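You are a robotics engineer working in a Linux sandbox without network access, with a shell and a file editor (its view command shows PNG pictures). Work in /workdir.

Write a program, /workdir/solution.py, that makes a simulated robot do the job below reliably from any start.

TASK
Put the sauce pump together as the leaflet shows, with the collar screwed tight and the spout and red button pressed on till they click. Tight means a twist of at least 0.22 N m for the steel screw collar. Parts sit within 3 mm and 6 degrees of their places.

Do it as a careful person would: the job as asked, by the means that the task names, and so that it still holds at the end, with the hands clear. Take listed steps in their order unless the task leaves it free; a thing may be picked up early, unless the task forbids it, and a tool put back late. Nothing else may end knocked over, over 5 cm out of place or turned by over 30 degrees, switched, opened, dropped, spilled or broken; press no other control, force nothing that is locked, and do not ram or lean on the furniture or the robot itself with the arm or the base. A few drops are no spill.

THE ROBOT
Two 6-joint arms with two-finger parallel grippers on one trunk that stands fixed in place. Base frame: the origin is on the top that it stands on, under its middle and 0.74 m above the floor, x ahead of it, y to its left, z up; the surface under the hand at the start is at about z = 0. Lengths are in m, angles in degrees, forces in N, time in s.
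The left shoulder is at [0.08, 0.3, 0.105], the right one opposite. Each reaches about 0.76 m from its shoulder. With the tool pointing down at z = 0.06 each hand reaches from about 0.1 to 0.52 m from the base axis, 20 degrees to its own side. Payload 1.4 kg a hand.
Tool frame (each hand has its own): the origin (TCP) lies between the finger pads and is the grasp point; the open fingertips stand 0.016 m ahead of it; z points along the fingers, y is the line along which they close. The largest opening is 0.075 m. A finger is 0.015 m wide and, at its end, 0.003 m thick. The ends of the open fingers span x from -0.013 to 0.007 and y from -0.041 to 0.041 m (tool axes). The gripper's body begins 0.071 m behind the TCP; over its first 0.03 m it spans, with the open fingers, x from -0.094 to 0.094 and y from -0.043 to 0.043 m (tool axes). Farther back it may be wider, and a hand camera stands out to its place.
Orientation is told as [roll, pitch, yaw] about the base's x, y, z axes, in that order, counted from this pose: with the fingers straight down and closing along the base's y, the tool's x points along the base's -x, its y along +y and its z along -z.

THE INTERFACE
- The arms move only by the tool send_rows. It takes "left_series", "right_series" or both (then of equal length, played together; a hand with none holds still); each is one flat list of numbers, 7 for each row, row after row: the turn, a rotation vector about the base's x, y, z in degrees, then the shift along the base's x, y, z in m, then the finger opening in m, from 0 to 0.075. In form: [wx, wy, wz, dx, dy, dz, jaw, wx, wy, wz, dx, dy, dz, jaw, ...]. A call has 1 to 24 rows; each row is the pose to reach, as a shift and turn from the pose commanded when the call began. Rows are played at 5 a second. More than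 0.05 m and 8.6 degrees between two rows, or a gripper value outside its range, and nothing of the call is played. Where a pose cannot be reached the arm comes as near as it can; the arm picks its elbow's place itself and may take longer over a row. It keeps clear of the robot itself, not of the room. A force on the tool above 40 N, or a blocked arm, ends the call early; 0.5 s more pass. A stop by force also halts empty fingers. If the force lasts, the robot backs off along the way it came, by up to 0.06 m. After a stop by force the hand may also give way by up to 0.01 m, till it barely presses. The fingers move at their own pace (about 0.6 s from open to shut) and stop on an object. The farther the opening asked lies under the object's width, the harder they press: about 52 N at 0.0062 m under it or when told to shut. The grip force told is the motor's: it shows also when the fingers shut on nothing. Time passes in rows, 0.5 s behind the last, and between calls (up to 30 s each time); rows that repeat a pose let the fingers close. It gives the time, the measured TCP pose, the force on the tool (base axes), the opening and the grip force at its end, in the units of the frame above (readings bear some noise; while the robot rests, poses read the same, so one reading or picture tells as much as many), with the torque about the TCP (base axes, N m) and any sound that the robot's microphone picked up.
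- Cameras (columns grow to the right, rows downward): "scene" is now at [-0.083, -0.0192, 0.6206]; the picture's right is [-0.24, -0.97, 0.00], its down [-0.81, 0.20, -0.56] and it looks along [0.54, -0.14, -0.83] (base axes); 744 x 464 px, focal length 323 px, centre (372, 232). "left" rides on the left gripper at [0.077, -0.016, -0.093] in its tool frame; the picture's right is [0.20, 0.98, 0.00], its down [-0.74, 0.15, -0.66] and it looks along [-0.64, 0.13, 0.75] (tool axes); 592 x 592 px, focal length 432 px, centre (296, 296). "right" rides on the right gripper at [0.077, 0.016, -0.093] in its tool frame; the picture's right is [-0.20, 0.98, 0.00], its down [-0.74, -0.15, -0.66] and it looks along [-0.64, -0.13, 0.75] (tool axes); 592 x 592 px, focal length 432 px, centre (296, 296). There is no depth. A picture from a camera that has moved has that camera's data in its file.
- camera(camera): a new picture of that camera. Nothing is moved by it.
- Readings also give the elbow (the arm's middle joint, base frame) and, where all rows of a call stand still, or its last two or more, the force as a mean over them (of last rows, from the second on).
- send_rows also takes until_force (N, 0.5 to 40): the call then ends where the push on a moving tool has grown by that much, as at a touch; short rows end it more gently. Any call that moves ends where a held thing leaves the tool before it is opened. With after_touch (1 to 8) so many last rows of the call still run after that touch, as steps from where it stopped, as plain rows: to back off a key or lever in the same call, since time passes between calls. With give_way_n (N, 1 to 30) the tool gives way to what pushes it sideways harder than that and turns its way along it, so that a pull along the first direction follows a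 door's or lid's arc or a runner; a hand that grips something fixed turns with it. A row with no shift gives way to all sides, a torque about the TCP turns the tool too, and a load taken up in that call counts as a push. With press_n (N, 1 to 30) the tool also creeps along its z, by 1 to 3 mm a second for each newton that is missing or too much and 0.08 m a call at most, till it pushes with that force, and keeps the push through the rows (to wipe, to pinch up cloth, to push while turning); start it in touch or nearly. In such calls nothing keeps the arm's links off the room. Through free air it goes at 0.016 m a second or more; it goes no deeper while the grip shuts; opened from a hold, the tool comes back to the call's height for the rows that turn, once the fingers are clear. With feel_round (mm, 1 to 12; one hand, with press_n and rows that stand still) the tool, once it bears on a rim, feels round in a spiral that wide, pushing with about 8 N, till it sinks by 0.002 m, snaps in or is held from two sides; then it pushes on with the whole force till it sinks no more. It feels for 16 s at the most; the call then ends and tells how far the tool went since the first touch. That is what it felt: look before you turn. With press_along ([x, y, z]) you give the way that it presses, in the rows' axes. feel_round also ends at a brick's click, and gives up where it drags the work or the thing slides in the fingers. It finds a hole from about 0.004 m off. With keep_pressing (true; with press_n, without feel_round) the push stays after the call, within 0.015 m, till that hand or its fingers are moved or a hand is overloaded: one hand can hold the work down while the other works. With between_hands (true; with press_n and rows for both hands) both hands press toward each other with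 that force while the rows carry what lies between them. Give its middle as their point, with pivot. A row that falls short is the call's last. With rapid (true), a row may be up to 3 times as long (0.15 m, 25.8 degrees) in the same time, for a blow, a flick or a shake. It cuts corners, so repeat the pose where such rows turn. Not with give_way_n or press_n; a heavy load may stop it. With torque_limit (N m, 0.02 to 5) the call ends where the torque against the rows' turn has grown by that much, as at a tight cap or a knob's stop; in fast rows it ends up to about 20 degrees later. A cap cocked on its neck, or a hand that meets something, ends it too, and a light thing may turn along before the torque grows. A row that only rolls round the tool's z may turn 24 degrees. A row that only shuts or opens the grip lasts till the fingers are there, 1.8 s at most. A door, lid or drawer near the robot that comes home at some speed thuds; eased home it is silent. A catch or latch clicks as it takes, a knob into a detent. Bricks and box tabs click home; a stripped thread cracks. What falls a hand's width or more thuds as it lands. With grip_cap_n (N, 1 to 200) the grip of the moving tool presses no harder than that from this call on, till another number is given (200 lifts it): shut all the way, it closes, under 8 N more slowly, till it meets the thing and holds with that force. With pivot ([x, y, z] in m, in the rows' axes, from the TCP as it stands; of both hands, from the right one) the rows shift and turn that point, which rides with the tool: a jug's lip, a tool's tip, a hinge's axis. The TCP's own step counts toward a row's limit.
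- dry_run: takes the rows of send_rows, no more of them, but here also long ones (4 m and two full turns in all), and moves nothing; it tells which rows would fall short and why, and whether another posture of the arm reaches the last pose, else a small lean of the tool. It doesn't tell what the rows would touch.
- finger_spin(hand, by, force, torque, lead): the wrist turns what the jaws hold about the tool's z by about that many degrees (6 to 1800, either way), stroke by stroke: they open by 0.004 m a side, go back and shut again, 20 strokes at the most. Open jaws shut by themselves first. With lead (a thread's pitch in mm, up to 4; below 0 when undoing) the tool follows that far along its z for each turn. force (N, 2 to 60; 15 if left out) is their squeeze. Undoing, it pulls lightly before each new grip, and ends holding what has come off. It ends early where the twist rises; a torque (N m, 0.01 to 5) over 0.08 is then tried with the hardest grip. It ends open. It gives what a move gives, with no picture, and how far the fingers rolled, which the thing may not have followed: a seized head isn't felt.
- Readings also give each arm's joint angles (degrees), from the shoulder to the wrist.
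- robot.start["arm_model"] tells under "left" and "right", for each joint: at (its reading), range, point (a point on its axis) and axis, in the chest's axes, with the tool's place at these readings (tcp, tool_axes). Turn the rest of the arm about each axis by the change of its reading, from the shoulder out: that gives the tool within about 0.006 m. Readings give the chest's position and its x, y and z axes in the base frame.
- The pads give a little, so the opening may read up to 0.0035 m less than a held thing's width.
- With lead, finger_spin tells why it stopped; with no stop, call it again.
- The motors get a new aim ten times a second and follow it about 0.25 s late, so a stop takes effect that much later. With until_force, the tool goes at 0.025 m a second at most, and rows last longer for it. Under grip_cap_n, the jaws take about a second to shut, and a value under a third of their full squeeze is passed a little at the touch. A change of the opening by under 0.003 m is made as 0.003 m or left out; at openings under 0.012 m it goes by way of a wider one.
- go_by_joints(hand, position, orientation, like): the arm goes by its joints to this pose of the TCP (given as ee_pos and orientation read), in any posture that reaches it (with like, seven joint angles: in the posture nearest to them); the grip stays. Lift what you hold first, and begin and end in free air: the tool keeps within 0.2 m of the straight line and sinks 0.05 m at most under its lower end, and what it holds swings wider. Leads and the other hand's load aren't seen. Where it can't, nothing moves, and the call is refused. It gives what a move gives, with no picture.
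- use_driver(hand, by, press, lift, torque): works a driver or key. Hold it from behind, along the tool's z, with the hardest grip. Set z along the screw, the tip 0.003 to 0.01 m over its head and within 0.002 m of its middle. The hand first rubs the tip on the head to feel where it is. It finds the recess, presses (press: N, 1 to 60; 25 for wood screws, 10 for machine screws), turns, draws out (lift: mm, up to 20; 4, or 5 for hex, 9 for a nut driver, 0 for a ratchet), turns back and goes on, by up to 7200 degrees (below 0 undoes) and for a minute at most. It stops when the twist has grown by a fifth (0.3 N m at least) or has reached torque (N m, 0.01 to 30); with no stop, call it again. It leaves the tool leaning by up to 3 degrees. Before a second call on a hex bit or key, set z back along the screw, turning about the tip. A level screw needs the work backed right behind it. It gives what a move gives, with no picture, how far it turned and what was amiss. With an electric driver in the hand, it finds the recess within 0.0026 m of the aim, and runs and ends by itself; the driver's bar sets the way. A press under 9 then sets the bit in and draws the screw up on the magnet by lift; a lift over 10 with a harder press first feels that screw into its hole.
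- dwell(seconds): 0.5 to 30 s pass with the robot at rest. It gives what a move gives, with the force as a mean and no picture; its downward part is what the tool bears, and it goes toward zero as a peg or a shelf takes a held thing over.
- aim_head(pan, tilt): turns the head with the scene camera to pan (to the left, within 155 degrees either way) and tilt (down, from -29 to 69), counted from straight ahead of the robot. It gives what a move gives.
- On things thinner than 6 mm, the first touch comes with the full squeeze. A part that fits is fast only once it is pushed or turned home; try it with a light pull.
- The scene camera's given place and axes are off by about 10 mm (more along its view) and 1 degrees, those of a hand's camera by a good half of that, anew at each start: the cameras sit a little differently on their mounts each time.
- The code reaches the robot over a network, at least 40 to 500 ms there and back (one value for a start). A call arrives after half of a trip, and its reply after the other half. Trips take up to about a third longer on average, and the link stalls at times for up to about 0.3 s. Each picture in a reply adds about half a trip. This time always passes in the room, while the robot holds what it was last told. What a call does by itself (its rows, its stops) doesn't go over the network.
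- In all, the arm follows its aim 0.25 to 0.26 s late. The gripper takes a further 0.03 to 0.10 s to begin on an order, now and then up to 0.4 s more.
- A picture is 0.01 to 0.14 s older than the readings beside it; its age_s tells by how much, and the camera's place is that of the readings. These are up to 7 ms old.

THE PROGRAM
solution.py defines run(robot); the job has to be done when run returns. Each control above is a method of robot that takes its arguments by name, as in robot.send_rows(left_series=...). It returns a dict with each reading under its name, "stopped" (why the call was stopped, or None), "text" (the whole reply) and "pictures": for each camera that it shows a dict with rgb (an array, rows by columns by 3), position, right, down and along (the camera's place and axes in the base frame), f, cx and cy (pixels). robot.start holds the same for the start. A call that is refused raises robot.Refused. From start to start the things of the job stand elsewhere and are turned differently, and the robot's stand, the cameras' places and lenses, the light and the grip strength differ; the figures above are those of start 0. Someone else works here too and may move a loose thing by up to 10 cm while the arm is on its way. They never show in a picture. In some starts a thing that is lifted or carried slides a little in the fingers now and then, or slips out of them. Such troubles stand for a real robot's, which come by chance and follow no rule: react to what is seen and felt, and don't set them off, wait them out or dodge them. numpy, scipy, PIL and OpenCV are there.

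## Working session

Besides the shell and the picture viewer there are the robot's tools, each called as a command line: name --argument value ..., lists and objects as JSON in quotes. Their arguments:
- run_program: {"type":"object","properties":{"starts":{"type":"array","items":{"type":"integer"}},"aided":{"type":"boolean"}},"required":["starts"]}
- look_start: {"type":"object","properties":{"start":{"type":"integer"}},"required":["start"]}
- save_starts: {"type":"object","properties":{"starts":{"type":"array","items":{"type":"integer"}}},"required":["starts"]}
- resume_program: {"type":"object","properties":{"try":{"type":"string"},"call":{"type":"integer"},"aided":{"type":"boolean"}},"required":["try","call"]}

Start 0 reads:
t: 0.0
left_ee_pos: [0.3924, 0.2966, 0.1154]
left_orientation: [-0.2, 2.2, 0.1]
left_contact_force: [0.3, -0.1, 0.5]
left_wrist_torque: [0.0, 0.0, 0.01]
left_width: 0.0749
left_grasp_force: 0.0
left_joint angles: [0.4, 25.5, 0.0, 75.8, 80.9, 89.8, 0.5]
left_elbow: [0.1939, 0.2989, 0.3429]
right_ee_pos: [0.3991, -0.2966, 0.119]
right_orientation: [0.3, 1.7, -0.1]
right_contact_force: [-0.1, 1.0, -0.3]
right_wrist_torque: [-0.01, 0.0, 0.02]
right_width: 0.0749
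right_grasp_force: 0.1
right_joint angles: [0.4, 26.6, 0.0, 73.3, 81.7, 89.7, 0.5]
right_elbow: [0.1981, -0.2989, 0.341]
chest position: [0.0001, -0.0, 0.105]
chest axes: [[1.0, 0.0, 0.0], [0.0, 1.0, 0.0], [0.0, 0.0, 1.0]]
head pan, tilt: [-14.0, 56.1]
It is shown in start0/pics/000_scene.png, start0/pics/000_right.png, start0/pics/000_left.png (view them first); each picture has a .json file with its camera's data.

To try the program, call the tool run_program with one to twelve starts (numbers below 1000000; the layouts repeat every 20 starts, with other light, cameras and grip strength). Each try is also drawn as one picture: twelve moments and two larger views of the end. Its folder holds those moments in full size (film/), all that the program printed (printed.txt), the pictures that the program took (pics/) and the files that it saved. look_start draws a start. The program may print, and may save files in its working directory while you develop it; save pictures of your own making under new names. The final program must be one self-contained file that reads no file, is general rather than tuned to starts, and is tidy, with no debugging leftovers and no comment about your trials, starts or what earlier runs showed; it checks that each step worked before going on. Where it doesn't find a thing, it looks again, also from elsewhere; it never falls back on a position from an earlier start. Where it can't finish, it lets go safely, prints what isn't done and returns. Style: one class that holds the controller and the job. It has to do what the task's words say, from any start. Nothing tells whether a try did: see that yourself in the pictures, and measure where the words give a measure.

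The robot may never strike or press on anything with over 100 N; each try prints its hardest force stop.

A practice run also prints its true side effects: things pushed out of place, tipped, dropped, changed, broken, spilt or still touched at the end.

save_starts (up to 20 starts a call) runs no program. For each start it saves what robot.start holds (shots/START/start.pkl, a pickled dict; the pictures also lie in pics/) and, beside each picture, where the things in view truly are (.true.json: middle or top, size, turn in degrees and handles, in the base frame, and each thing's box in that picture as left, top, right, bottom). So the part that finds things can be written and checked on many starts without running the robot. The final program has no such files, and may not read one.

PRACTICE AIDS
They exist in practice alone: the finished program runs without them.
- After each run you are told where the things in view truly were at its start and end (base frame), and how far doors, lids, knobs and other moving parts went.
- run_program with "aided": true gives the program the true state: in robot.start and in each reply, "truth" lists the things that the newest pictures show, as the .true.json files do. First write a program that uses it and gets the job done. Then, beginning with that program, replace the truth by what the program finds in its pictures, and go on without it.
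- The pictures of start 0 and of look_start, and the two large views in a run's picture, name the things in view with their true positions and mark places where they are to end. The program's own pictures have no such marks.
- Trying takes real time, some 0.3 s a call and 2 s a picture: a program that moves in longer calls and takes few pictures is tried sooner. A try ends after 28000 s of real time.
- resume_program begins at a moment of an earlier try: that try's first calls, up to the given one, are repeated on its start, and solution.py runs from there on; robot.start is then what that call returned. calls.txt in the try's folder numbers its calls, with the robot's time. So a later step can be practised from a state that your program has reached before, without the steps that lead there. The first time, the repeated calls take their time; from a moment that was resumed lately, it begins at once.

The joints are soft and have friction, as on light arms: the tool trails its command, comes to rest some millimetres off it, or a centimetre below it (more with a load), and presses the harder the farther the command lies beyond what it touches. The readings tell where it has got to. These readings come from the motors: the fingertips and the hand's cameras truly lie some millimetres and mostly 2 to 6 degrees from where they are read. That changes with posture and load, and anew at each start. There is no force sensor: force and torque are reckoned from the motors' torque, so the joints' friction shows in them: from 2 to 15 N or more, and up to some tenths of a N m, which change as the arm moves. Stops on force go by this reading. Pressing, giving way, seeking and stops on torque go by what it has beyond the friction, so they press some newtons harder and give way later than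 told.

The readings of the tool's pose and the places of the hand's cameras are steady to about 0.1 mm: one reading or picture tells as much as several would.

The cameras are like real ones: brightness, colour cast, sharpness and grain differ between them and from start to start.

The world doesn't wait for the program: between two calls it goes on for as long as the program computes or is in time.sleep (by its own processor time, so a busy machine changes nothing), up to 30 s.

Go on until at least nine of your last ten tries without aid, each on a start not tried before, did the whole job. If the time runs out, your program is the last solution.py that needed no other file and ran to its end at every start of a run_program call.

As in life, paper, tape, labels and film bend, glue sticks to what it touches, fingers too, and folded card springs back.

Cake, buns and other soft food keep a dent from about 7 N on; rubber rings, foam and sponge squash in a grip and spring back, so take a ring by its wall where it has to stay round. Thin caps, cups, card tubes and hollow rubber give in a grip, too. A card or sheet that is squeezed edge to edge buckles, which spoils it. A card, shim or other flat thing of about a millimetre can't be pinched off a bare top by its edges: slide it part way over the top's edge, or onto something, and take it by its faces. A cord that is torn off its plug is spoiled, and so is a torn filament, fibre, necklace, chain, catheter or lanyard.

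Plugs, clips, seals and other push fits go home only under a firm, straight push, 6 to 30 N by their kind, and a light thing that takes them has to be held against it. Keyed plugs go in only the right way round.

```bash
cd /workdir; ls -laR . | head -50; cat start0/pics/*.json; nproc; free -g; python3 -c "import cv2, scipy, numpy; print(cv2.__version__, scipy.__version__, numpy.__version__)"
```

```text
.:
total 16
drwxr-xr-x  4 agent agent 4096 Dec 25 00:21 .
drwxr-xr-x 22 root  root  4096 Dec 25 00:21 ..
drwxr-xr-x  2 agent agent 4096 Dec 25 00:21 pics
drwxr-xr-x  3 agent agent 4096 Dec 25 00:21 start0

./pics:
total 8
drwxr-xr-x 2 agent agent 4096 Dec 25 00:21 .
drwxr-xr-x 4 agent agent 4096 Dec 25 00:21 ..

./start0:
total 12
drwxr-xr-x 3 agent agent 4096 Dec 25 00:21 .
drwxr-xr-x 4 agent agent 4096 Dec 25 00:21 ..
drwxr-xr-x 2 agent agent 4096 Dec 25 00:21 pics

./start0/pics:
total 1416
drwxr-xr-x 2 agent agent   4096 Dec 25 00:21 .
drwxr-xr-x 3 agent agent   4096 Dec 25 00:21 ..
-rw-r--r-- 1 agent agent    197 Jan  1  1970 000_left.json
-rw-r--r-- 1 agent agent 429223 Jan  1  1970 000_left.png
-rw-r--r-- 1 agent agent    200 Jan  1  1970 000_right.json
-rw-r--r-- 1 agent agent 477497 Jan  1  1970 000_right.png
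-rw-r--r-- 1 agent agent    198 Jan  1  1970 000_scene.json
-rw-r--r-- 1 agent agent 518184 Jan  1  1970 000_scene.png
{"position": [0.3189, 0.2813, 0.2121], "right": [-0.2037, 0.979, 0.0051], "down": [0.7627, 0.1554, 0.6279], "along": [0.6139, 0.1318, -0.7783], "f": 431.8, "cx": 296.0, "cy": 296.0, "age_s": 0.026}{"position": [0.3245, -0.281, 0.2147], "right": [0.2056, 0.9787, -0.0006], "down": [0.7567, -0.1587, 0.6342], "along": [0.6206, -0.1308, -0.7732], "f": 431.8, "cx": 296.0, "cy": 296.0, "age_s": 0.018}{"position": [-0.083, -0.0192, 0.6206], "right": [-0.2423, -0.9702, 0.0], "down": [-0.8057, 0.2012, -0.557], "along": [0.5404, -0.135, -0.8305], "f": 322.8, "cx": 372.0, "cy": 232.0, "age_s": 0.039}2
               total        used        free      shared  buff/cache   available
Mem:               3           0           3           0           0           3
Swap:              0           0           0
4.12.0 1.16.1 2.3.5
```

View /workdir/start0/pics/000_scene.png

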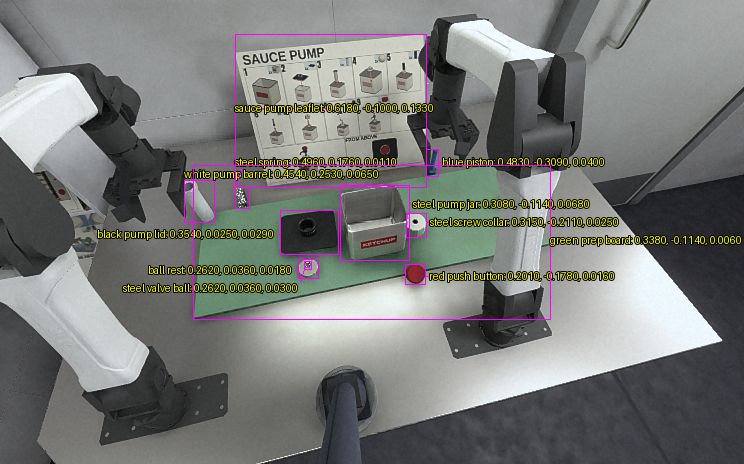

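View /workdir/start0/pics/000_right.png

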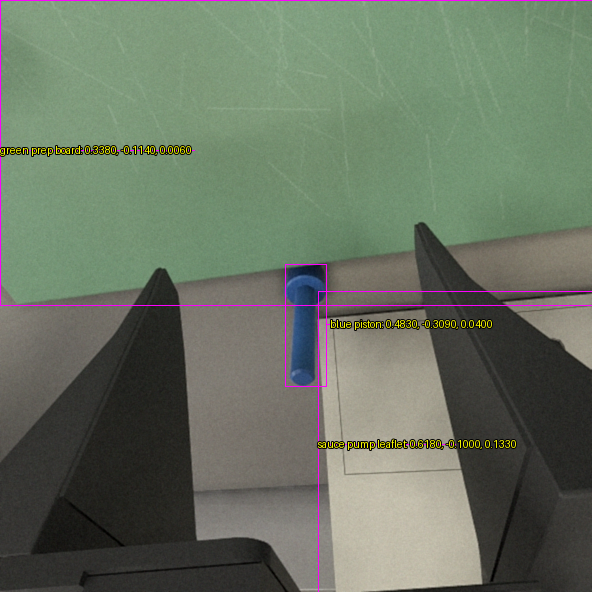

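View /workdir/start0/pics/000_left.png

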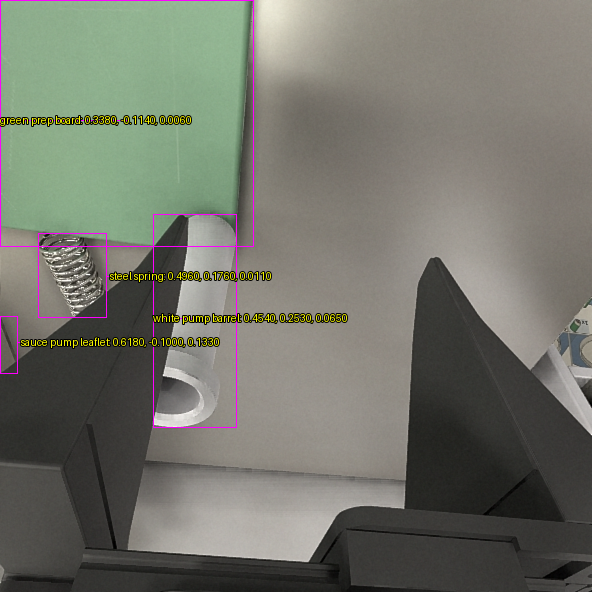

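save_starts --starts '[0,1,2,3,4,5,6,7,8,9,10,11,12,13,14,15,16,17,18,19]'

```text
shots/0: start.pkl, pics/000_scene.true.json, pics/000_right.true.json, pics/000_left.true.json
shots/1: start.pkl, pics/000_scene.true.json, pics/000_right.true.json, pics/000_left.true.json
shots/2: start.pkl, pics/000_scene.true.json, pics/000_right.true.json, pics/000_left.true.json
shots/3: start.pkl, pics/000_scene.true.json, pics/000_right.true.json, pics/000_left.true.json
shots/4: start.pkl, pics/000_scene.true.json, pics/000_right.true.json, pics/000_left.true.json
shots/5: start.pkl, pics/000_scene.true.json, pics/000_right.true.json, pics/000_left.true.json
shots/6: start.pkl, pics/000_scene.true.json, pics/000_right.true.json, pics/000_left.true.json
shots/7: start.pkl, pics/000_scene.true.json, pics/000_right.true.json, pics/000_left.true.json
shots/8: start.pkl, pics/000_scene.true.json, pics/000_right.true.json, pics/000_left.true.json
shots/9: start.pkl, pics/000_scene.true.json, pics/000_right.true.json, pics/000_left.true.json
shots/10: start.pkl, pics/000_scene.true.json, pics/000_right.true.json, pics/000_left.true.json
shots/11: start.pkl, pics/000_scene.true.json, pics/000_right.true.json, pics/000_left.true.json
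shots/12: start.pkl, pics/000_scene.true.json, pics/000_right.true.json, pics/000_left.true.json
shots/13: start.pkl, pics/000_scene.true.json, pics/000_right.true.json, pics/000_left.true.json
shots/14: start.pkl, pics/000_scene.true.json, pics/000_right.true.json, pics/000_left.true.json
shots/15: start.pkl, pics/000_scene.true.json, pics/000_right.true.json, pics/000_left.true.json
shots/16: start.pkl, pics/000_scene.true.json, pics/000_right.true.json, pics/000_left.true.json
shots/17: start.pkl, pics/000_scene.true.json, pics/000_right.true.json, pics/000_left.true.json
shots/18: start.pkl, pics/000_scene.true.json, pics/000_right.true.json, pics/000_left.true.json
shots/19: start.pkl, pics/000_scene.true.json, pics/000_right.true.json, pics/000_left.true.json
```

```bash
cd /workdir; ls shots/0 shots/0/pics; cat shots/0/pics/000_scene.true.json; echo; python3 -c "
import pickle
s=pickle.load(open('shots/0/start.pkl','rb'))
for k,v in s.items():
    if k=='pictures':
        for c,p in v.items(): print(c,{kk:(vv if kk!='rgb' else vv.shape) for kk,vv in p.items()})
    else: print(k,':',v)
"
```

```text
shots/0:
pics
start.pkl

shots/0/pics:
000_left.json
000_left.png
000_left.true.json
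000_right.json
000_right.png
000_right.true.json
000_scene.json
000_scene.png
000_scene.true.json
{"time_s": 0.0, "things": [{"name": "steel pump jar", "centre": [0.308, -0.114, 0.068], "size": [0.12, 0.1, 0.112], "yaw": -90.0, "tilt": 0, "foot_top_z": [0.012, 0.124], "box": [340, 185, 409, 260]}, {"name": "black pump lid", "centre": [0.354, 0.025, 0.029], "size": [0.124, 0.104, 0.034], "yaw": 87.0, "tilt": 0, "foot_top_z": [0.012, 0.046], "box": [280, 210, 338, 254]}, {"name": "white pump barrel", "centre": [0.454, 0.253, 0.065], "size": [0.038, 0.038, 0.105], "yaw": -28.0, "tilt": 0, "foot_top_z": [0.012, 0.117], "box": [184, 180, 214, 222]}, {"name": "steel valve ball", "centre": [0.262, 0.036, 0.03], "size": [0.016, 0.016, 0.016], "yaw": -90.0, "tilt": 0, "foot_top_z": [0.022, 0.038], "box": [304, 261, 311, 269]}, {"name": "steel spring", "centre": [0.496, 0.176, 0.011], "size": [0.024, 0.024, 0.055], "yaw": -80.0, "tilt": 90, "foot_top_z": [-0.003, 0.026], "box": [235, 187, 249, 208]}, {"name": "blue piston", "centre": [0.483, -0.309, 0.04], "size": [0.024, 0.024, 0.08], "yaw": -179.0, "tilt": 0, "foot_top_z": [0.0, 0.08], "box": [426, 149, 438, 176]}, {"name": "steel screw collar", "centre": [0.315, -0.211, 0.025], "size": [0.049, 0.049, 0.026], "yaw": 91.0, "tilt": 0, "foot_top_z": [0.012, 0.038], "box": [406, 213, 426, 237]}, {"name": "red push button", "centre": [0.201, -0.178, 0.016], "size": [0.04, 0.04, 0.015], "yaw": 123.0, "tilt": 32, "foot_top_z": [-0.005, 0.038], "box": [405, 264, 425, 284]}, {"name": "green prep board", "centre": [0.338, -0.114, 0.006], "size": [0.76, 0.26, 0.012], "yaw": -90.0, "tilt": 0, "foot_top_z": [0.0, 0.012], "box": [193, 165, 550, 319]}, {"name": "sauce pump leaflet", "centre": [0.618, -0.1, 0.133], "size": [0.42, 0.193, 0.265],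 "yaw": -92.0, "tilt": 0, "foot_top_z": [0.0, 0.265], "box": [235, 34, 426, 187]}, {"name": "ball rest", "centre": [0.262, 0.036, 0.018], "size": [0.04, 0.04, 0.011], "yaw": -90.0, "tilt": 0, "foot_top_z": [0.012, 0.023], "box": [298, 259, 318, 278]}]}
stopped : None
text : t: 0.0
left_ee_pos: [0.3924, 0.2966, 0.1154]
left_orientation: [-0.2, 2.2, 0.1]
left_contact_force: [0.3, -0.1, 0.5]
left_wrist_torque: [0.0, 0.0, 0.01]
left_width: 0.0749
left_grasp_force: 0.0
left_joint angles: [0.4, 25.5, 0.0, 75.8, 80.9, 89.8, 0.5]
left_elbow: [0.1939, 0.2989, 0.3429]
right_ee_pos: [0.3991, -0.2966, 0.119]
right_orientation: [0.3, 1.7, -0.1]
right_contact_force: [-0.1, 1.0, -0.3]
right_wrist_torque: [-0.01, 0.0, 0.02]
right_width: 0.0749
right_grasp_force: 0.1
right_joint angles: [0.4, 26.6, 0.0, 73.3, 81.7, 89.7, 0.5]
right_elbow: [0.1981, -0.2989, 0.341]
chest position: [0.0001, -0.0, 0.105]
chest axes: [[1.0, 0.0, 0.0], [0.0, 1.0, 0.0], [0.0, 0.0, 1.0]]
head pan, tilt: [-14.0, 56.1]
t : 0.0
left_ee_pos : [0.3924, 0.2966, 0.1154]
left_orientation : [-0.2, 2.2, 0.1]
left_contact_force : [0.3, -0.1, 0.5]
left_wrist_torque : [0.0, 0.0, 0.01]
left_width : 0.0749
left_grasp_force : 0.0
left_joint angles : [0.4, 25.5, 0.0, 75.8, 80.9, 89.8, 0.5]
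left_elbow : [0.1939, 0.2989, 0.3429]
right_ee_pos : [0.3991, -0.2966, 0.119]
right_orientation : [0.3, 1.7, -0.1]
right_contact_force : [-0.1, 1.0, -0.3]
right_wrist_torque : [-0.01, 0.0, 0.02]
right_width : 0.0749
right_grasp_force : 0.1
right_joint angles : [0.4, 26.6, 0.0, 73.3, 81.7, 89.7, 0.5]
right_elbow : [0.1981, -0.2989, 0.341]
chest position : [0.0001, -0.0, 0.105]
chest axes : [[1.0, 0.0, 0.0], [0.0, 1.0, 0.0], [0.0, 0.0, 1.0]]
head pan, tilt : [-14.0, 56.1]
scene {'position': array([-0.083 , -0.0192,  0.6206]), 'right': array([-0.2423, -0.9702,  0.    ]), 'down': array([-0.8057,  0.2012, -0.557 ]), 'along': array([ 0.5404, -0.135 , -0.8305]), 'f': 322.8, 'cx': 372.0, 'cy': 232.0, 'age_s': 0.039, 'rgb': (464, 744, 3)}
right {'position': array([ 0.3245, -0.281 ,  0.2147]), 'right': array([ 2.056e-01,  9.787e-01, -6.000e-04]), 'down': array([ 0.7567, -0.1587,  0.6342]), 'along': array([ 0.6206, -0.1308, -0.7732]), 'f': 431.8, 'cx': 296.0, 'cy': 296.0, 'age_s': 0.018, 'rgb': (592, 592, 3)}
left {'position': array([0.3189, 0.2813, 0.2121]), 'right': array([-0.2037,  0.979 ,  0.0051]), 'down': array([0.7627, 0.1554, 0.6279]), 'along': array([ 0.6139,  0.1318, -0.7783]), 'f': 431.8, 'cx': 296.0, 'cy': 296.0, 'age_s': 0.026, 'rgb': (592, 592, 3)}
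arm_model : {'left': {'at': [0.39, 25.5, 0.0, 75.82, 80.87, 89.81, 0.5], 'range': [[-148.0, 173.0], [-88.0, 118.0], [0.0, 0.0], [2.0, 175.0], [-88.0, 88.0], [2.0, 178.0], [-118.0, 118.0]], 'point': [[0.06, 0.3, -0.0409], [0.08, 0.2998, 0.0], [0.08, 0.2998, 0.0], [0.1937, 0.2991, 0.2383], [0.4457, 0.2973, 0.249], [0.4823, 0.2971, 0.1736], [0.4415, 0.2973, 0.1398]], 'axis': [[0.0, 0.0, -1.0], [0.0068, 1.0, 0.0], [0.0, 0.0, 0.0], [0.0068, 1.0, 0.0], [0.0068, 1.0, 0.0], [0.9992, -0.0068, -0.0382], [0.0382, 0.0031, 0.9993]], 'slides': [False, False, False, False, False, False, False], 'tcp': [0.3925, 0.2968, 0.0106], 'tool_axes': [[-0.9993, -0.0019, 0.0382], [-0.0021, 1.0, -0.003], [-0.0382, -0.0031, -0.9993]]}, 'right': {'at': [0.37, 26.63, 0.0, 73.31, 81.75, 89.68, 0.46], 'range': [[-148.0, 173.0], [-88.0, 118.0], [0.0, 0.0], [2.0, 175.0], [-88.0, 88.0], [2.0, 178.0], [-118.0, 118.0]], 'point': [[0.06, -0.3, -0.0409], [0.08, -0.2998, 0.0], [0.08, -0.2998, 0.0], [0.1983, -0.2991, 0.236], [0.45, -0.2975, 0.2528], [0.4873, -0.2973, 0.1777], [0.4468, -0.2973, 0.1436]], 'axis': [[0.0, 0.0, 1.0], [-0.0064, 1.0, 0.0], [0.0, 0.0, 0.0], [-0.0064, 1.0, 0.0], [-0.0064, 1.0, 0.0], [-0.9995, -0.0064, 0.0295], [-0.0296, 0.0054, -0.9995]], 'slides': [False, False, False, False, False, False, False], 'tcp': [0.3989, -0.2966, 0.0139], 'tool_axes': [[-0.9996, 0.0016, 0.0296], [0.0018, 1.0, 0.0053], [-0.0296, 0.0054, -0.9995]]}}
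```

```bash
cd /workdir; mkdir -p v; python3 -c "
import pickle, cv2, numpy as np
s=pickle.load(open('shots/0/start.pkl','rb'))
im=s['pictures']['scene']['rgb'][:,:,::-1]
c=im[25:195,225:440]
cv2.imwrite('v/leaf.png',cv2.resize(c,None,fx=6,fy=6,interpolation=cv2.INTER_CUBIC))
ims=[pickle.load(open(f'shots/{i}/start.pkl','rb'))['pictures']['scene']['rgb'][:,:,::-1] for i in range(20)]
for k in range(0,20,4):
    cv2.imwrite(f'v/sc{k}.png',np.vstack([np.hstack(ims[k:k+2]),np.hstack(ims[k+2:k+4])]))
"
```

```text
(no output)
```

View /workdir/v/leaf.png

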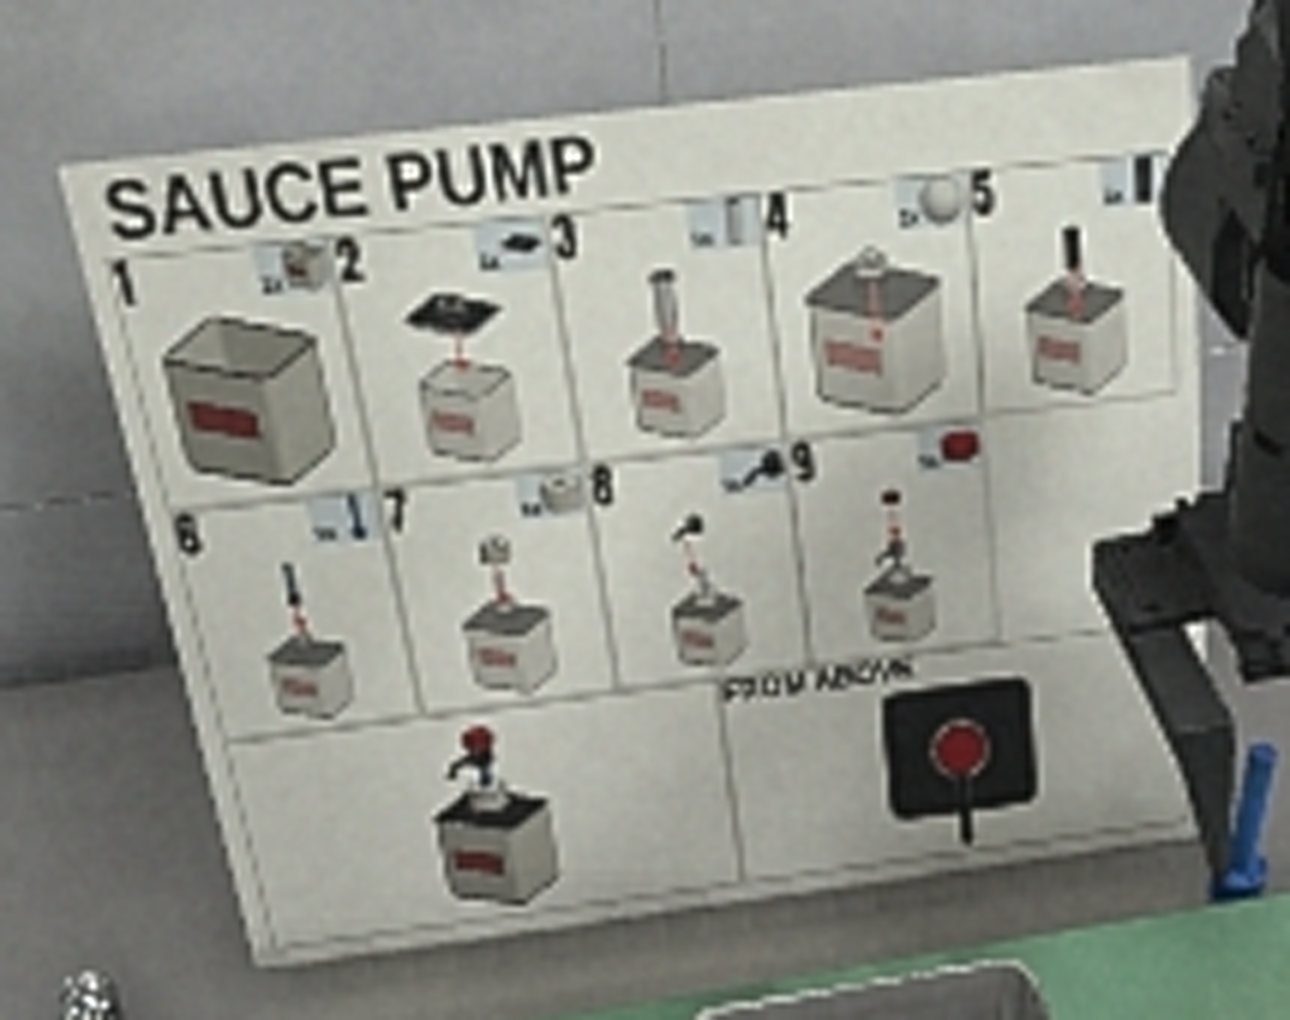

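View /workdir/v/sc0.png

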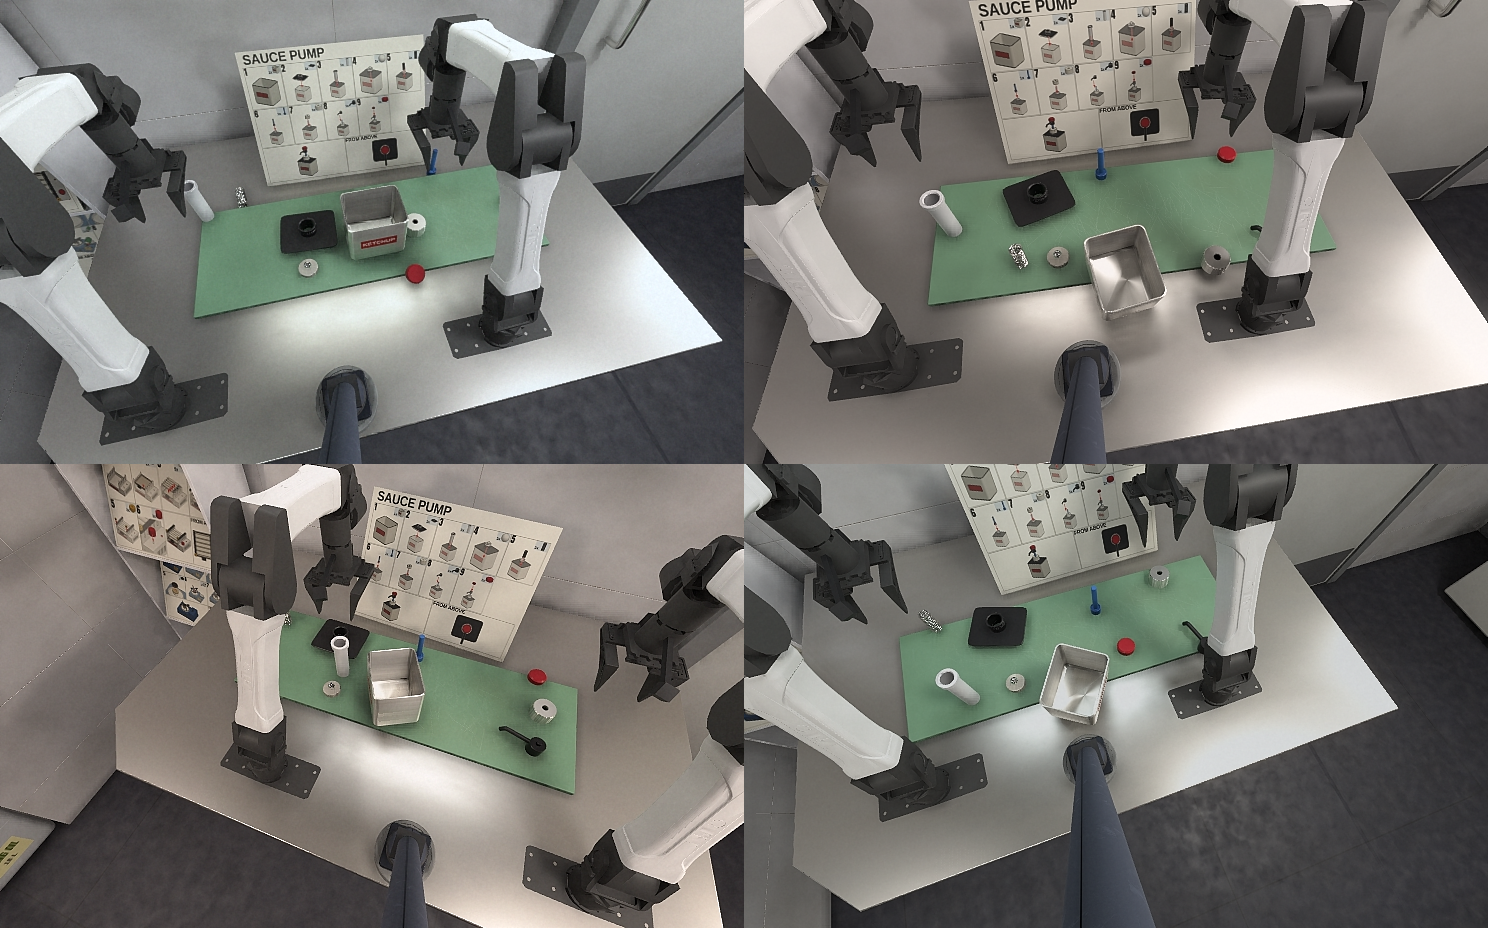

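```bash
cd /workdir; python3 -c "
import json
for i in range(20):
    th={}
    for c in ['scene','left','right']:
        for t in json.load(open(f'shots/{i}/pics/000_{c}.true.json'))['things']:
            th.setdefault(t['name'],t)
    print('--',i)
    for n,t in th.items(): print('  ',n,t['centre'],t['size'],t['yaw'],t['tilt'],t['foot_top_z'], {k:v for k,v in t.items() if k not in ('name','centre','size','yaw','tilt','foot_top_z','box')} or '')
" | head -130
```

```text
-- 0
   steel pump jar [0.308, -0.114, 0.068] [0.12, 0.1, 0.112] -90.0 0 [0.012, 0.124] 
   black pump lid [0.354, 0.025, 0.029] [0.124, 0.104, 0.034] 87.0 0 [0.012, 0.046] 
   white pump barrel [0.454, 0.253, 0.065] [0.038, 0.038, 0.105] -28.0 0 [0.012, 0.117] 
   steel valve ball [0.262, 0.036, 0.03] [0.016, 0.016, 0.016] -90.0 0 [0.022, 0.038] 
   steel spring [0.496, 0.176, 0.011] [0.024, 0.024, 0.055] -80.0 90 [-0.003, 0.026] 
   blue piston [0.483, -0.309, 0.04] [0.024, 0.024, 0.08] -179.0 0 [0.0, 0.08] 
   steel screw collar [0.315, -0.211, 0.025] [0.049, 0.049, 0.026] 91.0 0 [0.012, 0.038] 
   red push button [0.201, -0.178, 0.016] [0.04, 0.04, 0.015] 123.0 32 [-0.005, 0.038] 
   green prep board [0.338, -0.114, 0.006] [0.76, 0.26, 0.012] -90.0 0 [0.0, 0.012] 
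   sauce pump leaflet [0.618, -0.1, 0.133] [0.42, 0.193, 0.265] -92.0 0 [0.0, 0.265] 
   ball rest [0.262, 0.036, 0.018] [0.04, 0.04, 0.011] -90.0 0 [0.012, 0.023] 
-- 1
   steel pump jar [0.141, -0.074, 0.066] [0.12, 0.1, 0.112] 9.0 10 [-0.001, 0.133] 
   black pump lid [0.35, 0.06, 0.029] [0.124, 0.104, 0.034] -72.0 0 [0.012, 0.046] 
   white pump barrel [0.301, 0.225, 0.065] [0.038, 0.038, 0.105] -32.0 0 [0.012, 0.117] 
   steel valve ball [0.212, 0.032, 0.03] [0.016, 0.016, 0.016] -90.0 0 [0.022, 0.038] 
   steel spring [0.213, 0.099, 0.04] [0.024, 0.024, 0.055] -5.0 0 [0.012, 0.067] 
   blue piston [0.394, -0.072, 0.052] [0.024, 0.024, 0.08] -177.0 0 [0.012, 0.092] 
   steel screw collar [0.163, -0.252, 0.025] [0.049, 0.049, 0.026] -90.0 0 [0.012, 0.038] 
   black pump spout [0.187, -0.37, 0.029] [0.032, 0.094, 0.034] 128.0 0 [0.012, 0.046] 
   red push button [0.411, -0.353, 0.02] [0.04, 0.04, 0.015] -112.0 0 [0.012, 0.027] 
   green prep board [0.288, -0.118, 0.006] [0.76, 0.26, 0.012] -90.0 0 [0.0, 0.012] 
   sauce pump leaflet [0.566, -0.081, 0.133] [0.42, 0.193, 0.265] -88.0 0 [0.0, 0.265] 
   ball rest [0.212, 0.032, 0.018] [0.04, 0.04, 0.011] -90.0 0 [0.012, 0.023] 
-- 2
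   steel pump jar [0.284, 0.116, 0.068] [0.12, 0.1, 0.112] -153.0 0 [0.012, 0.124] 
   black pump lid [0.415, 0.298, 0.029] [0.124, 0.104, 0.034] 88.0 0 [0.012, 0.046] 
   white pump barrel [0.323, 0.252, 0.065] [0.038, 0.038, 0.105] -106.0 0 [0.012, 0.117] 
   steel valve ball [0.267, 0.256, 0.03] [0.016, 0.016, 0.016] -90.0 0 [0.022, 0.038] 
   steel spring [0.426, 0.459, 0.04] [0.024, 0.024, 0.055] 127.0 0 [0.012, 0.067] 
   blue piston [0.427, 0.097, 0.052] [0.024, 0.024, 0.08] -20.0 0 [0.012, 0.092] 
   steel screw collar [0.371, -0.197, 0.025] [0.049, 0.049, 0.026] 61.0 0 [0.012, 0.038] 
   black pump spout [0.286, -0.16, 0.029] [0.032, 0.094, 0.034] 165.0 0 [0.012, 0.046] 
   red push button [0.467, -0.18, 0.02] [0.04, 0.04, 0.015] -108.0 0 [0.012, 0.027] 
   ball rest [0.267, 0.256, 0.018] [0.04, 0.04, 0.011] -90.0 0 [0.012, 0.023] 
   green prep board [0.342, 0.106, 0.006] [0.76, 0.26, 0.012] -90.0 0 [0.0, 0.012] 
   sauce pump leaflet [0.608, 0.101, 0.133] [0.42, 0.193, 0.265] -94.0 0 [0.0, 0.265] 
-- 3
   steel pump jar [0.138, -0.02, 0.066] [0.12, 0.1, 0.112] -33.0 9 [-0.001, 0.133] 
   black pump lid [0.363, 0.108, 0.029] [0.124, 0.104, 0.034] -109.0 0 [0.012, 0.046] 
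   white pump barrel [0.209, 0.194, 0.065] [0.038, 0.038, 0.105] 92.0 0 [0.012, 0.117] 
   steel valve ball [0.212, 0.1, 0.03] [0.016, 0.016, 0.016] -90.0 0 [0.022, 0.038] 
   steel spring [0.409, 0.244, 0.04] [0.024, 0.024, 0.055] -105.0 0 [0.012, 0.067] 
   blue piston [0.336, -0.117, 0.052] [0.024, 0.024, 0.08] -175.0 0 [0.012, 0.092] 
   steel screw collar [0.373, -0.292, 0.025] [0.049, 0.049, 0.026] -151.0 0 [0.012, 0.038] 
   black pump spout [0.189, -0.309, 0.029] [0.032, 0.094, 0.034] 106.0 0 [0.012, 0.046] 
   red push button [0.218, -0.151, 0.02] [0.04, 0.04, 0.015] -112.0 0 [0.012, 0.027] 
   sauce pump leaflet [0.565, -0.121, 0.133] [0.42, 0.193, 0.265] -88.0 0 [0.0, 0.265] 
   ball rest [0.212, 0.1, 0.018] [0.04, 0.04, 0.011] -90.0 0 [0.012, 0.023] 
   green prep board [0.287, -0.049, 0.006] [0.76, 0.26, 0.012] -90.0 0 [0.0, 0.012] 
-- 4
   steel pump jar [0.257, -0.053, 0.068] [0.12, 0.1, 0.112] 20.0 0 [0.012, 0.124] 
   black pump lid [0.436, 0.195, 0.029] [0.124, 0.104, 0.034] 179.0 0 [0.012, 0.046] 
   white pump barrel [0.156, 0.151, 0.017] [0.038, 0.038, 0.105] -80.0 88 [-0.008, 0.041] 
   steel valve ball [0.265, 0.14, 0.03] [0.016, 0.016, 0.016] -90.0 0 [0.022, 0.038] 
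   steel spring [0.342, 0.216, 0.04] [0.024, 0.024, 0.055] -125.0 0 [0.012, 0.067] 
   blue piston [0.34, 0.107, 0.052] [0.024, 0.024, 0.08] -114.0 0 [0.012, 0.092] 
   steel screw collar [0.453, -0.27, 0.025] [0.049, 0.049, 0.026] 143.0 0 [0.012, 0.038] 
   black pump spout [0.263, -0.268, 0.029] [0.032, 0.094, 0.034] 83.0 0 [0.012, 0.046] 
   red push button [0.224, -0.21, 0.02] [0.04, 0.04, 0.015] 86.0 0 [0.012, 0.027] 
   ball rest [0.265, 0.14, 0.018] [0.04, 0.04, 0.011] -90.0 0 [0.012, 0.023] 
   green prep board [0.34, -0.01, 0.006] [0.76, 0.26, 0.012] -90.0 0 [0.0, 0.012] 
   sauce pump leaflet [0.616, -0.003, 0.133] [0.42, 0.193, 0.265] -89.0 0 [0.0, 0.265] 
-- 5
   steel pump jar [0.221, 0.039, 0.068] [0.12, 0.1, 0.112] -96.0 0 [0.012, 0.124] 
   black pump lid [0.406, 0.172, 0.029] [0.124, 0.104, 0.034] -164.0 0 [0.012, 0.046] 
   white pump barrel [0.366, 0.373, 0.065] [0.038, 0.038, 0.105] -64.0 0 [0.012, 0.117] 
   steel valve ball [0.259, 0.154, 0.03] [0.016, 0.016, 0.016] -88.0 0 [0.022, 0.038] 
   steel spring [0.426, 0.357, 0.04] [0.024, 0.024, 0.055] 96.0 0 [0.012, 0.067] 
   blue piston [0.51, -0.152, 0.034] [0.024, 0.024, 0.08] 26.0 50 [-0.003, 0.071] 
   steel screw collar [0.366, -0.238, 0.025] [0.049, 0.049, 0.026] 167.0 0 [0.012, 0.038] 
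   black pump spout [0.236, -0.255, 0.029] [0.032, 0.094, 0.034] 116.0 0 [0.012, 0.046] 
   red push button [0.227, -0.113, 0.02] [0.04, 0.04, 0.015] 99.0 0 [0.012, 0.027] 
   ball rest [0.259, 0.154, 0.018] [0.04, 0.04, 0.011] -88.0 0 [0.012, 0.023] 
   green prep board [0.338, 0.006, 0.006] [0.76, 0.26, 0.012] -88.0 0 [0.0, 0.012] 
   sauce pump leaflet [0.611, -0.045, 0.133] [0.42, 0.193, 0.265] -90.0 0 [0.0, 0.265] 
-- 6
   steel pump jar [0.381, -0.237, 0.068] [0.12, 0.1, 0.112] -178.0 0 [0.012, 0.124] 
   black pump lid [0.335, 0.155, 0.029] [0.124, 0.104, 0.034] -90.0 0 [0.012, 0.046] 
   white pump barrel [0.395, 0.325, 0.065] [0.038, 0.038, 0.105] -24.0 0 [0.012, 0.117] 
   steel valve ball [0.215, 0.14, 0.03] [0.016, 0.016, 0.016] -90.0 0 [0.022, 0.038] 
   steel spring [0.32, 0.367, 0.04] [0.024, 0.024, 0.055] -167.0 0 [0.012, 0.067] 
   blue piston [0.389, -0.009, 0.052] [0.024, 0.024, 0.08] -79.0 0 [0.012, 0.092] 
   steel screw collar [0.148, -0.045, 0.021] [0.049, 0.049, 0.026] 92.0 22 [0.0, 0.043] 
   black pump spout [0.281, -0.368, 0.029] [0.032, 0.094, 0.034] 5.0 0 [0.012, 0.046] 
   red push button [0.215, 0.193, 0.02] [0.04, 0.04, 0.015] 179.0 0 [0.012, 0.027] 
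   ball rest [0.215, 0.14, 0.018] [0.04, 0.04, 0.011] -90.0 0 [0.012, 0.023] 
   sauce pump leaflet [0.56, -0.01, 0.133] [0.42, 0.193, 0.265] -90.0 0 [0.0, 0.265] 
   green prep board [0.29, -0.01, 0.006] [0.76, 0.26, 0.012] -90.0 0 [0.0, 0.012] 
-- 7
   steel pump jar [0.179, -0.092, 0.068] [0.12, 0.1, 0.112] -175.0 0 [0.012, 0.124] 
   black pump lid [0.358, 0.046, 0.029] [0.124, 0.104, 0.034] -84.0 0 [0.012, 0.046] 
   white pump barrel [0.328, 0.166, 0.065] [0.038, 0.038, 0.105] -55.0 0 [0.012, 0.117] 
   steel valve ball [0.215, 0.04, 0.03] [0.016, 0.016, 0.016] -90.0 0 [0.022, 0.038] 
   steel spring [0.458, 0.155, 0.011] [0.024, 0.024, 0.055] -90.0 90 [-0.003, 0.026] 
   blue piston [0.46, -0.069, 0.031] [0.024, 0.024, 0.08] -128.0 58 [-0.005, 0.066] 
   steel screw collar [0.303, -0.437, 0.025] [0.049, 0.049, 0.026] 20.0 0 [0.012, 0.038] 
   red push button [0.152, -0.214, 0.016] [0.04, 0.04, 0.015] 140.0 30 [-0.005, 0.036] 
   green prep board [0.29, -0.11, 0.006] [0.76, 0.26, 0.012] -90.0 0 [0.0, 0.012] 
   sauce pump leaflet [0.567, -0.1, 0.133] [0.42, 0.193, 0.265] -93.0 0 [0.0, 0.265] 
   ball rest [0.215, 0.04, 0.018] [0.04, 0.04, 0.011] -90.0 0 [0.012, 0.023] 
-- 8
   steel pump jar [0.144, -0.034, 0.066] [0.12, 0.1, 0.112] 46.0 9 [-0.002, 0.134] 
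   black pump lid [0.335, 0.105, 0.029] [0.124, 0.104, 0.034] -90.0 0 [0.012, 0.046] 
   white pump barrel [0.178, 0.179, 0.065] [0.038, 0.038, 0.105] -28.0 0 [0.012, 0.117] 
   steel valve ball [0.215, 0.09, 0.03] [0.016, 0.016, 0.016] -90.0 0 [0.022, 0.038] 
   steel spring [0.281, 0.316, 0.04] [0.024, 0.024, 0.055] -54.0 0 [0.012, 0.067] 
   blue piston [0.328, -0.214, 0.052] [0.024, 0.024, 0.08] -95.0 0 [0.012, 0.092] 
   steel screw collar [0.398, -0.324, 0.025] [0.049, 0.049, 0.026] 144.0 0 [0.012, 0.038] 
   black pump spout [0.292, -0.39, 0.029] [0.032, 0.094, 0.034] 56.0 0 [0.012, 0.046] 
   red push button [0.278, -0.023, 0.02] [0.04, 0.04, 0.015] 29.0 0 [0.012, 0.027] 
   green prep board [0.29, -0.06, 0.006] [0.76, 0.26, 0.012] -90.0 0 [0.0, 0.012] 
   ball rest [0.215, 0.09, 0.018] [0.04, 0.04, 0.011] -90.0 0 [0.012, 0.023] 
   sauce pump leaflet [0.546, 0.023, 0.133] [0.42, 0.193, 0.265] -86.0 0 [0.0, 0.265] 
-- 9
   steel pump jar [0.279, -0.129, 0.068] [0.12, 0.1, 0.112] -155.0 0 [0.012, 0.124] 
   black pump lid [0.401, 0.158, 0.029] [0.124, 0.104, 0.034] 158.0 0 [0.012, 0.046] 
   white pump barrel [0.452, 0.285, 0.065] [0.038, 0.038, 0.105] 146.0 0 [0.012, 0.117] 
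   steel valve ball [0.265, 0.14, 0.03] [0.016, 0.016, 0.016] -90.0 0 [0.022, 0.038] 
   steel spring [0.177, 0.192, 0.011] [0.024, 0.024, 0.055] 87.0 90 [-0.005, 0.028] 
   blue piston [0.465, 0.058, 0.052] [0.024, 0.024, 0.08] -103.0 0 [0.012, 0.092] 
   steel screw collar [0.196, 0.008, 0.021] [0.049, 0.049, 0.026] 141.0 20 [-0.003, 0.045] 
   black pump spout [0.231, -0.341, 0.029] [0.032, 0.094, 0.034] -11.0 0 [0.012, 0.046] 
   red push button [0.345, -0.282, 0.02] [0.04, 0.04, 0.015] 166.0 0 [0.012, 0.027] 
   ball rest [0.265, 0.14, 0.018] [0.04, 0.04, 0.011] -90.0 0 [0.012, 0.023] 
   green prep board [0.34, -0.01, 0.006] [0.76, 0.26, 0.012] -90.0 0 [0.0, 0.012] 
   sauce pump leaflet [0.604, -0.022, 0.133] [0.42, 0.193, 0.265] -92.0 0 [0.0, 0.265] 
-- 10
   steel pump jar [0.31, -0.01, 0.068] [0.12, 0.1, 0.112] -90.0 0 [0.012, 0.124] Exception ignored on flushing sys.stdout:
BrokenPipeError: [Errno 32] Broken pipe
```

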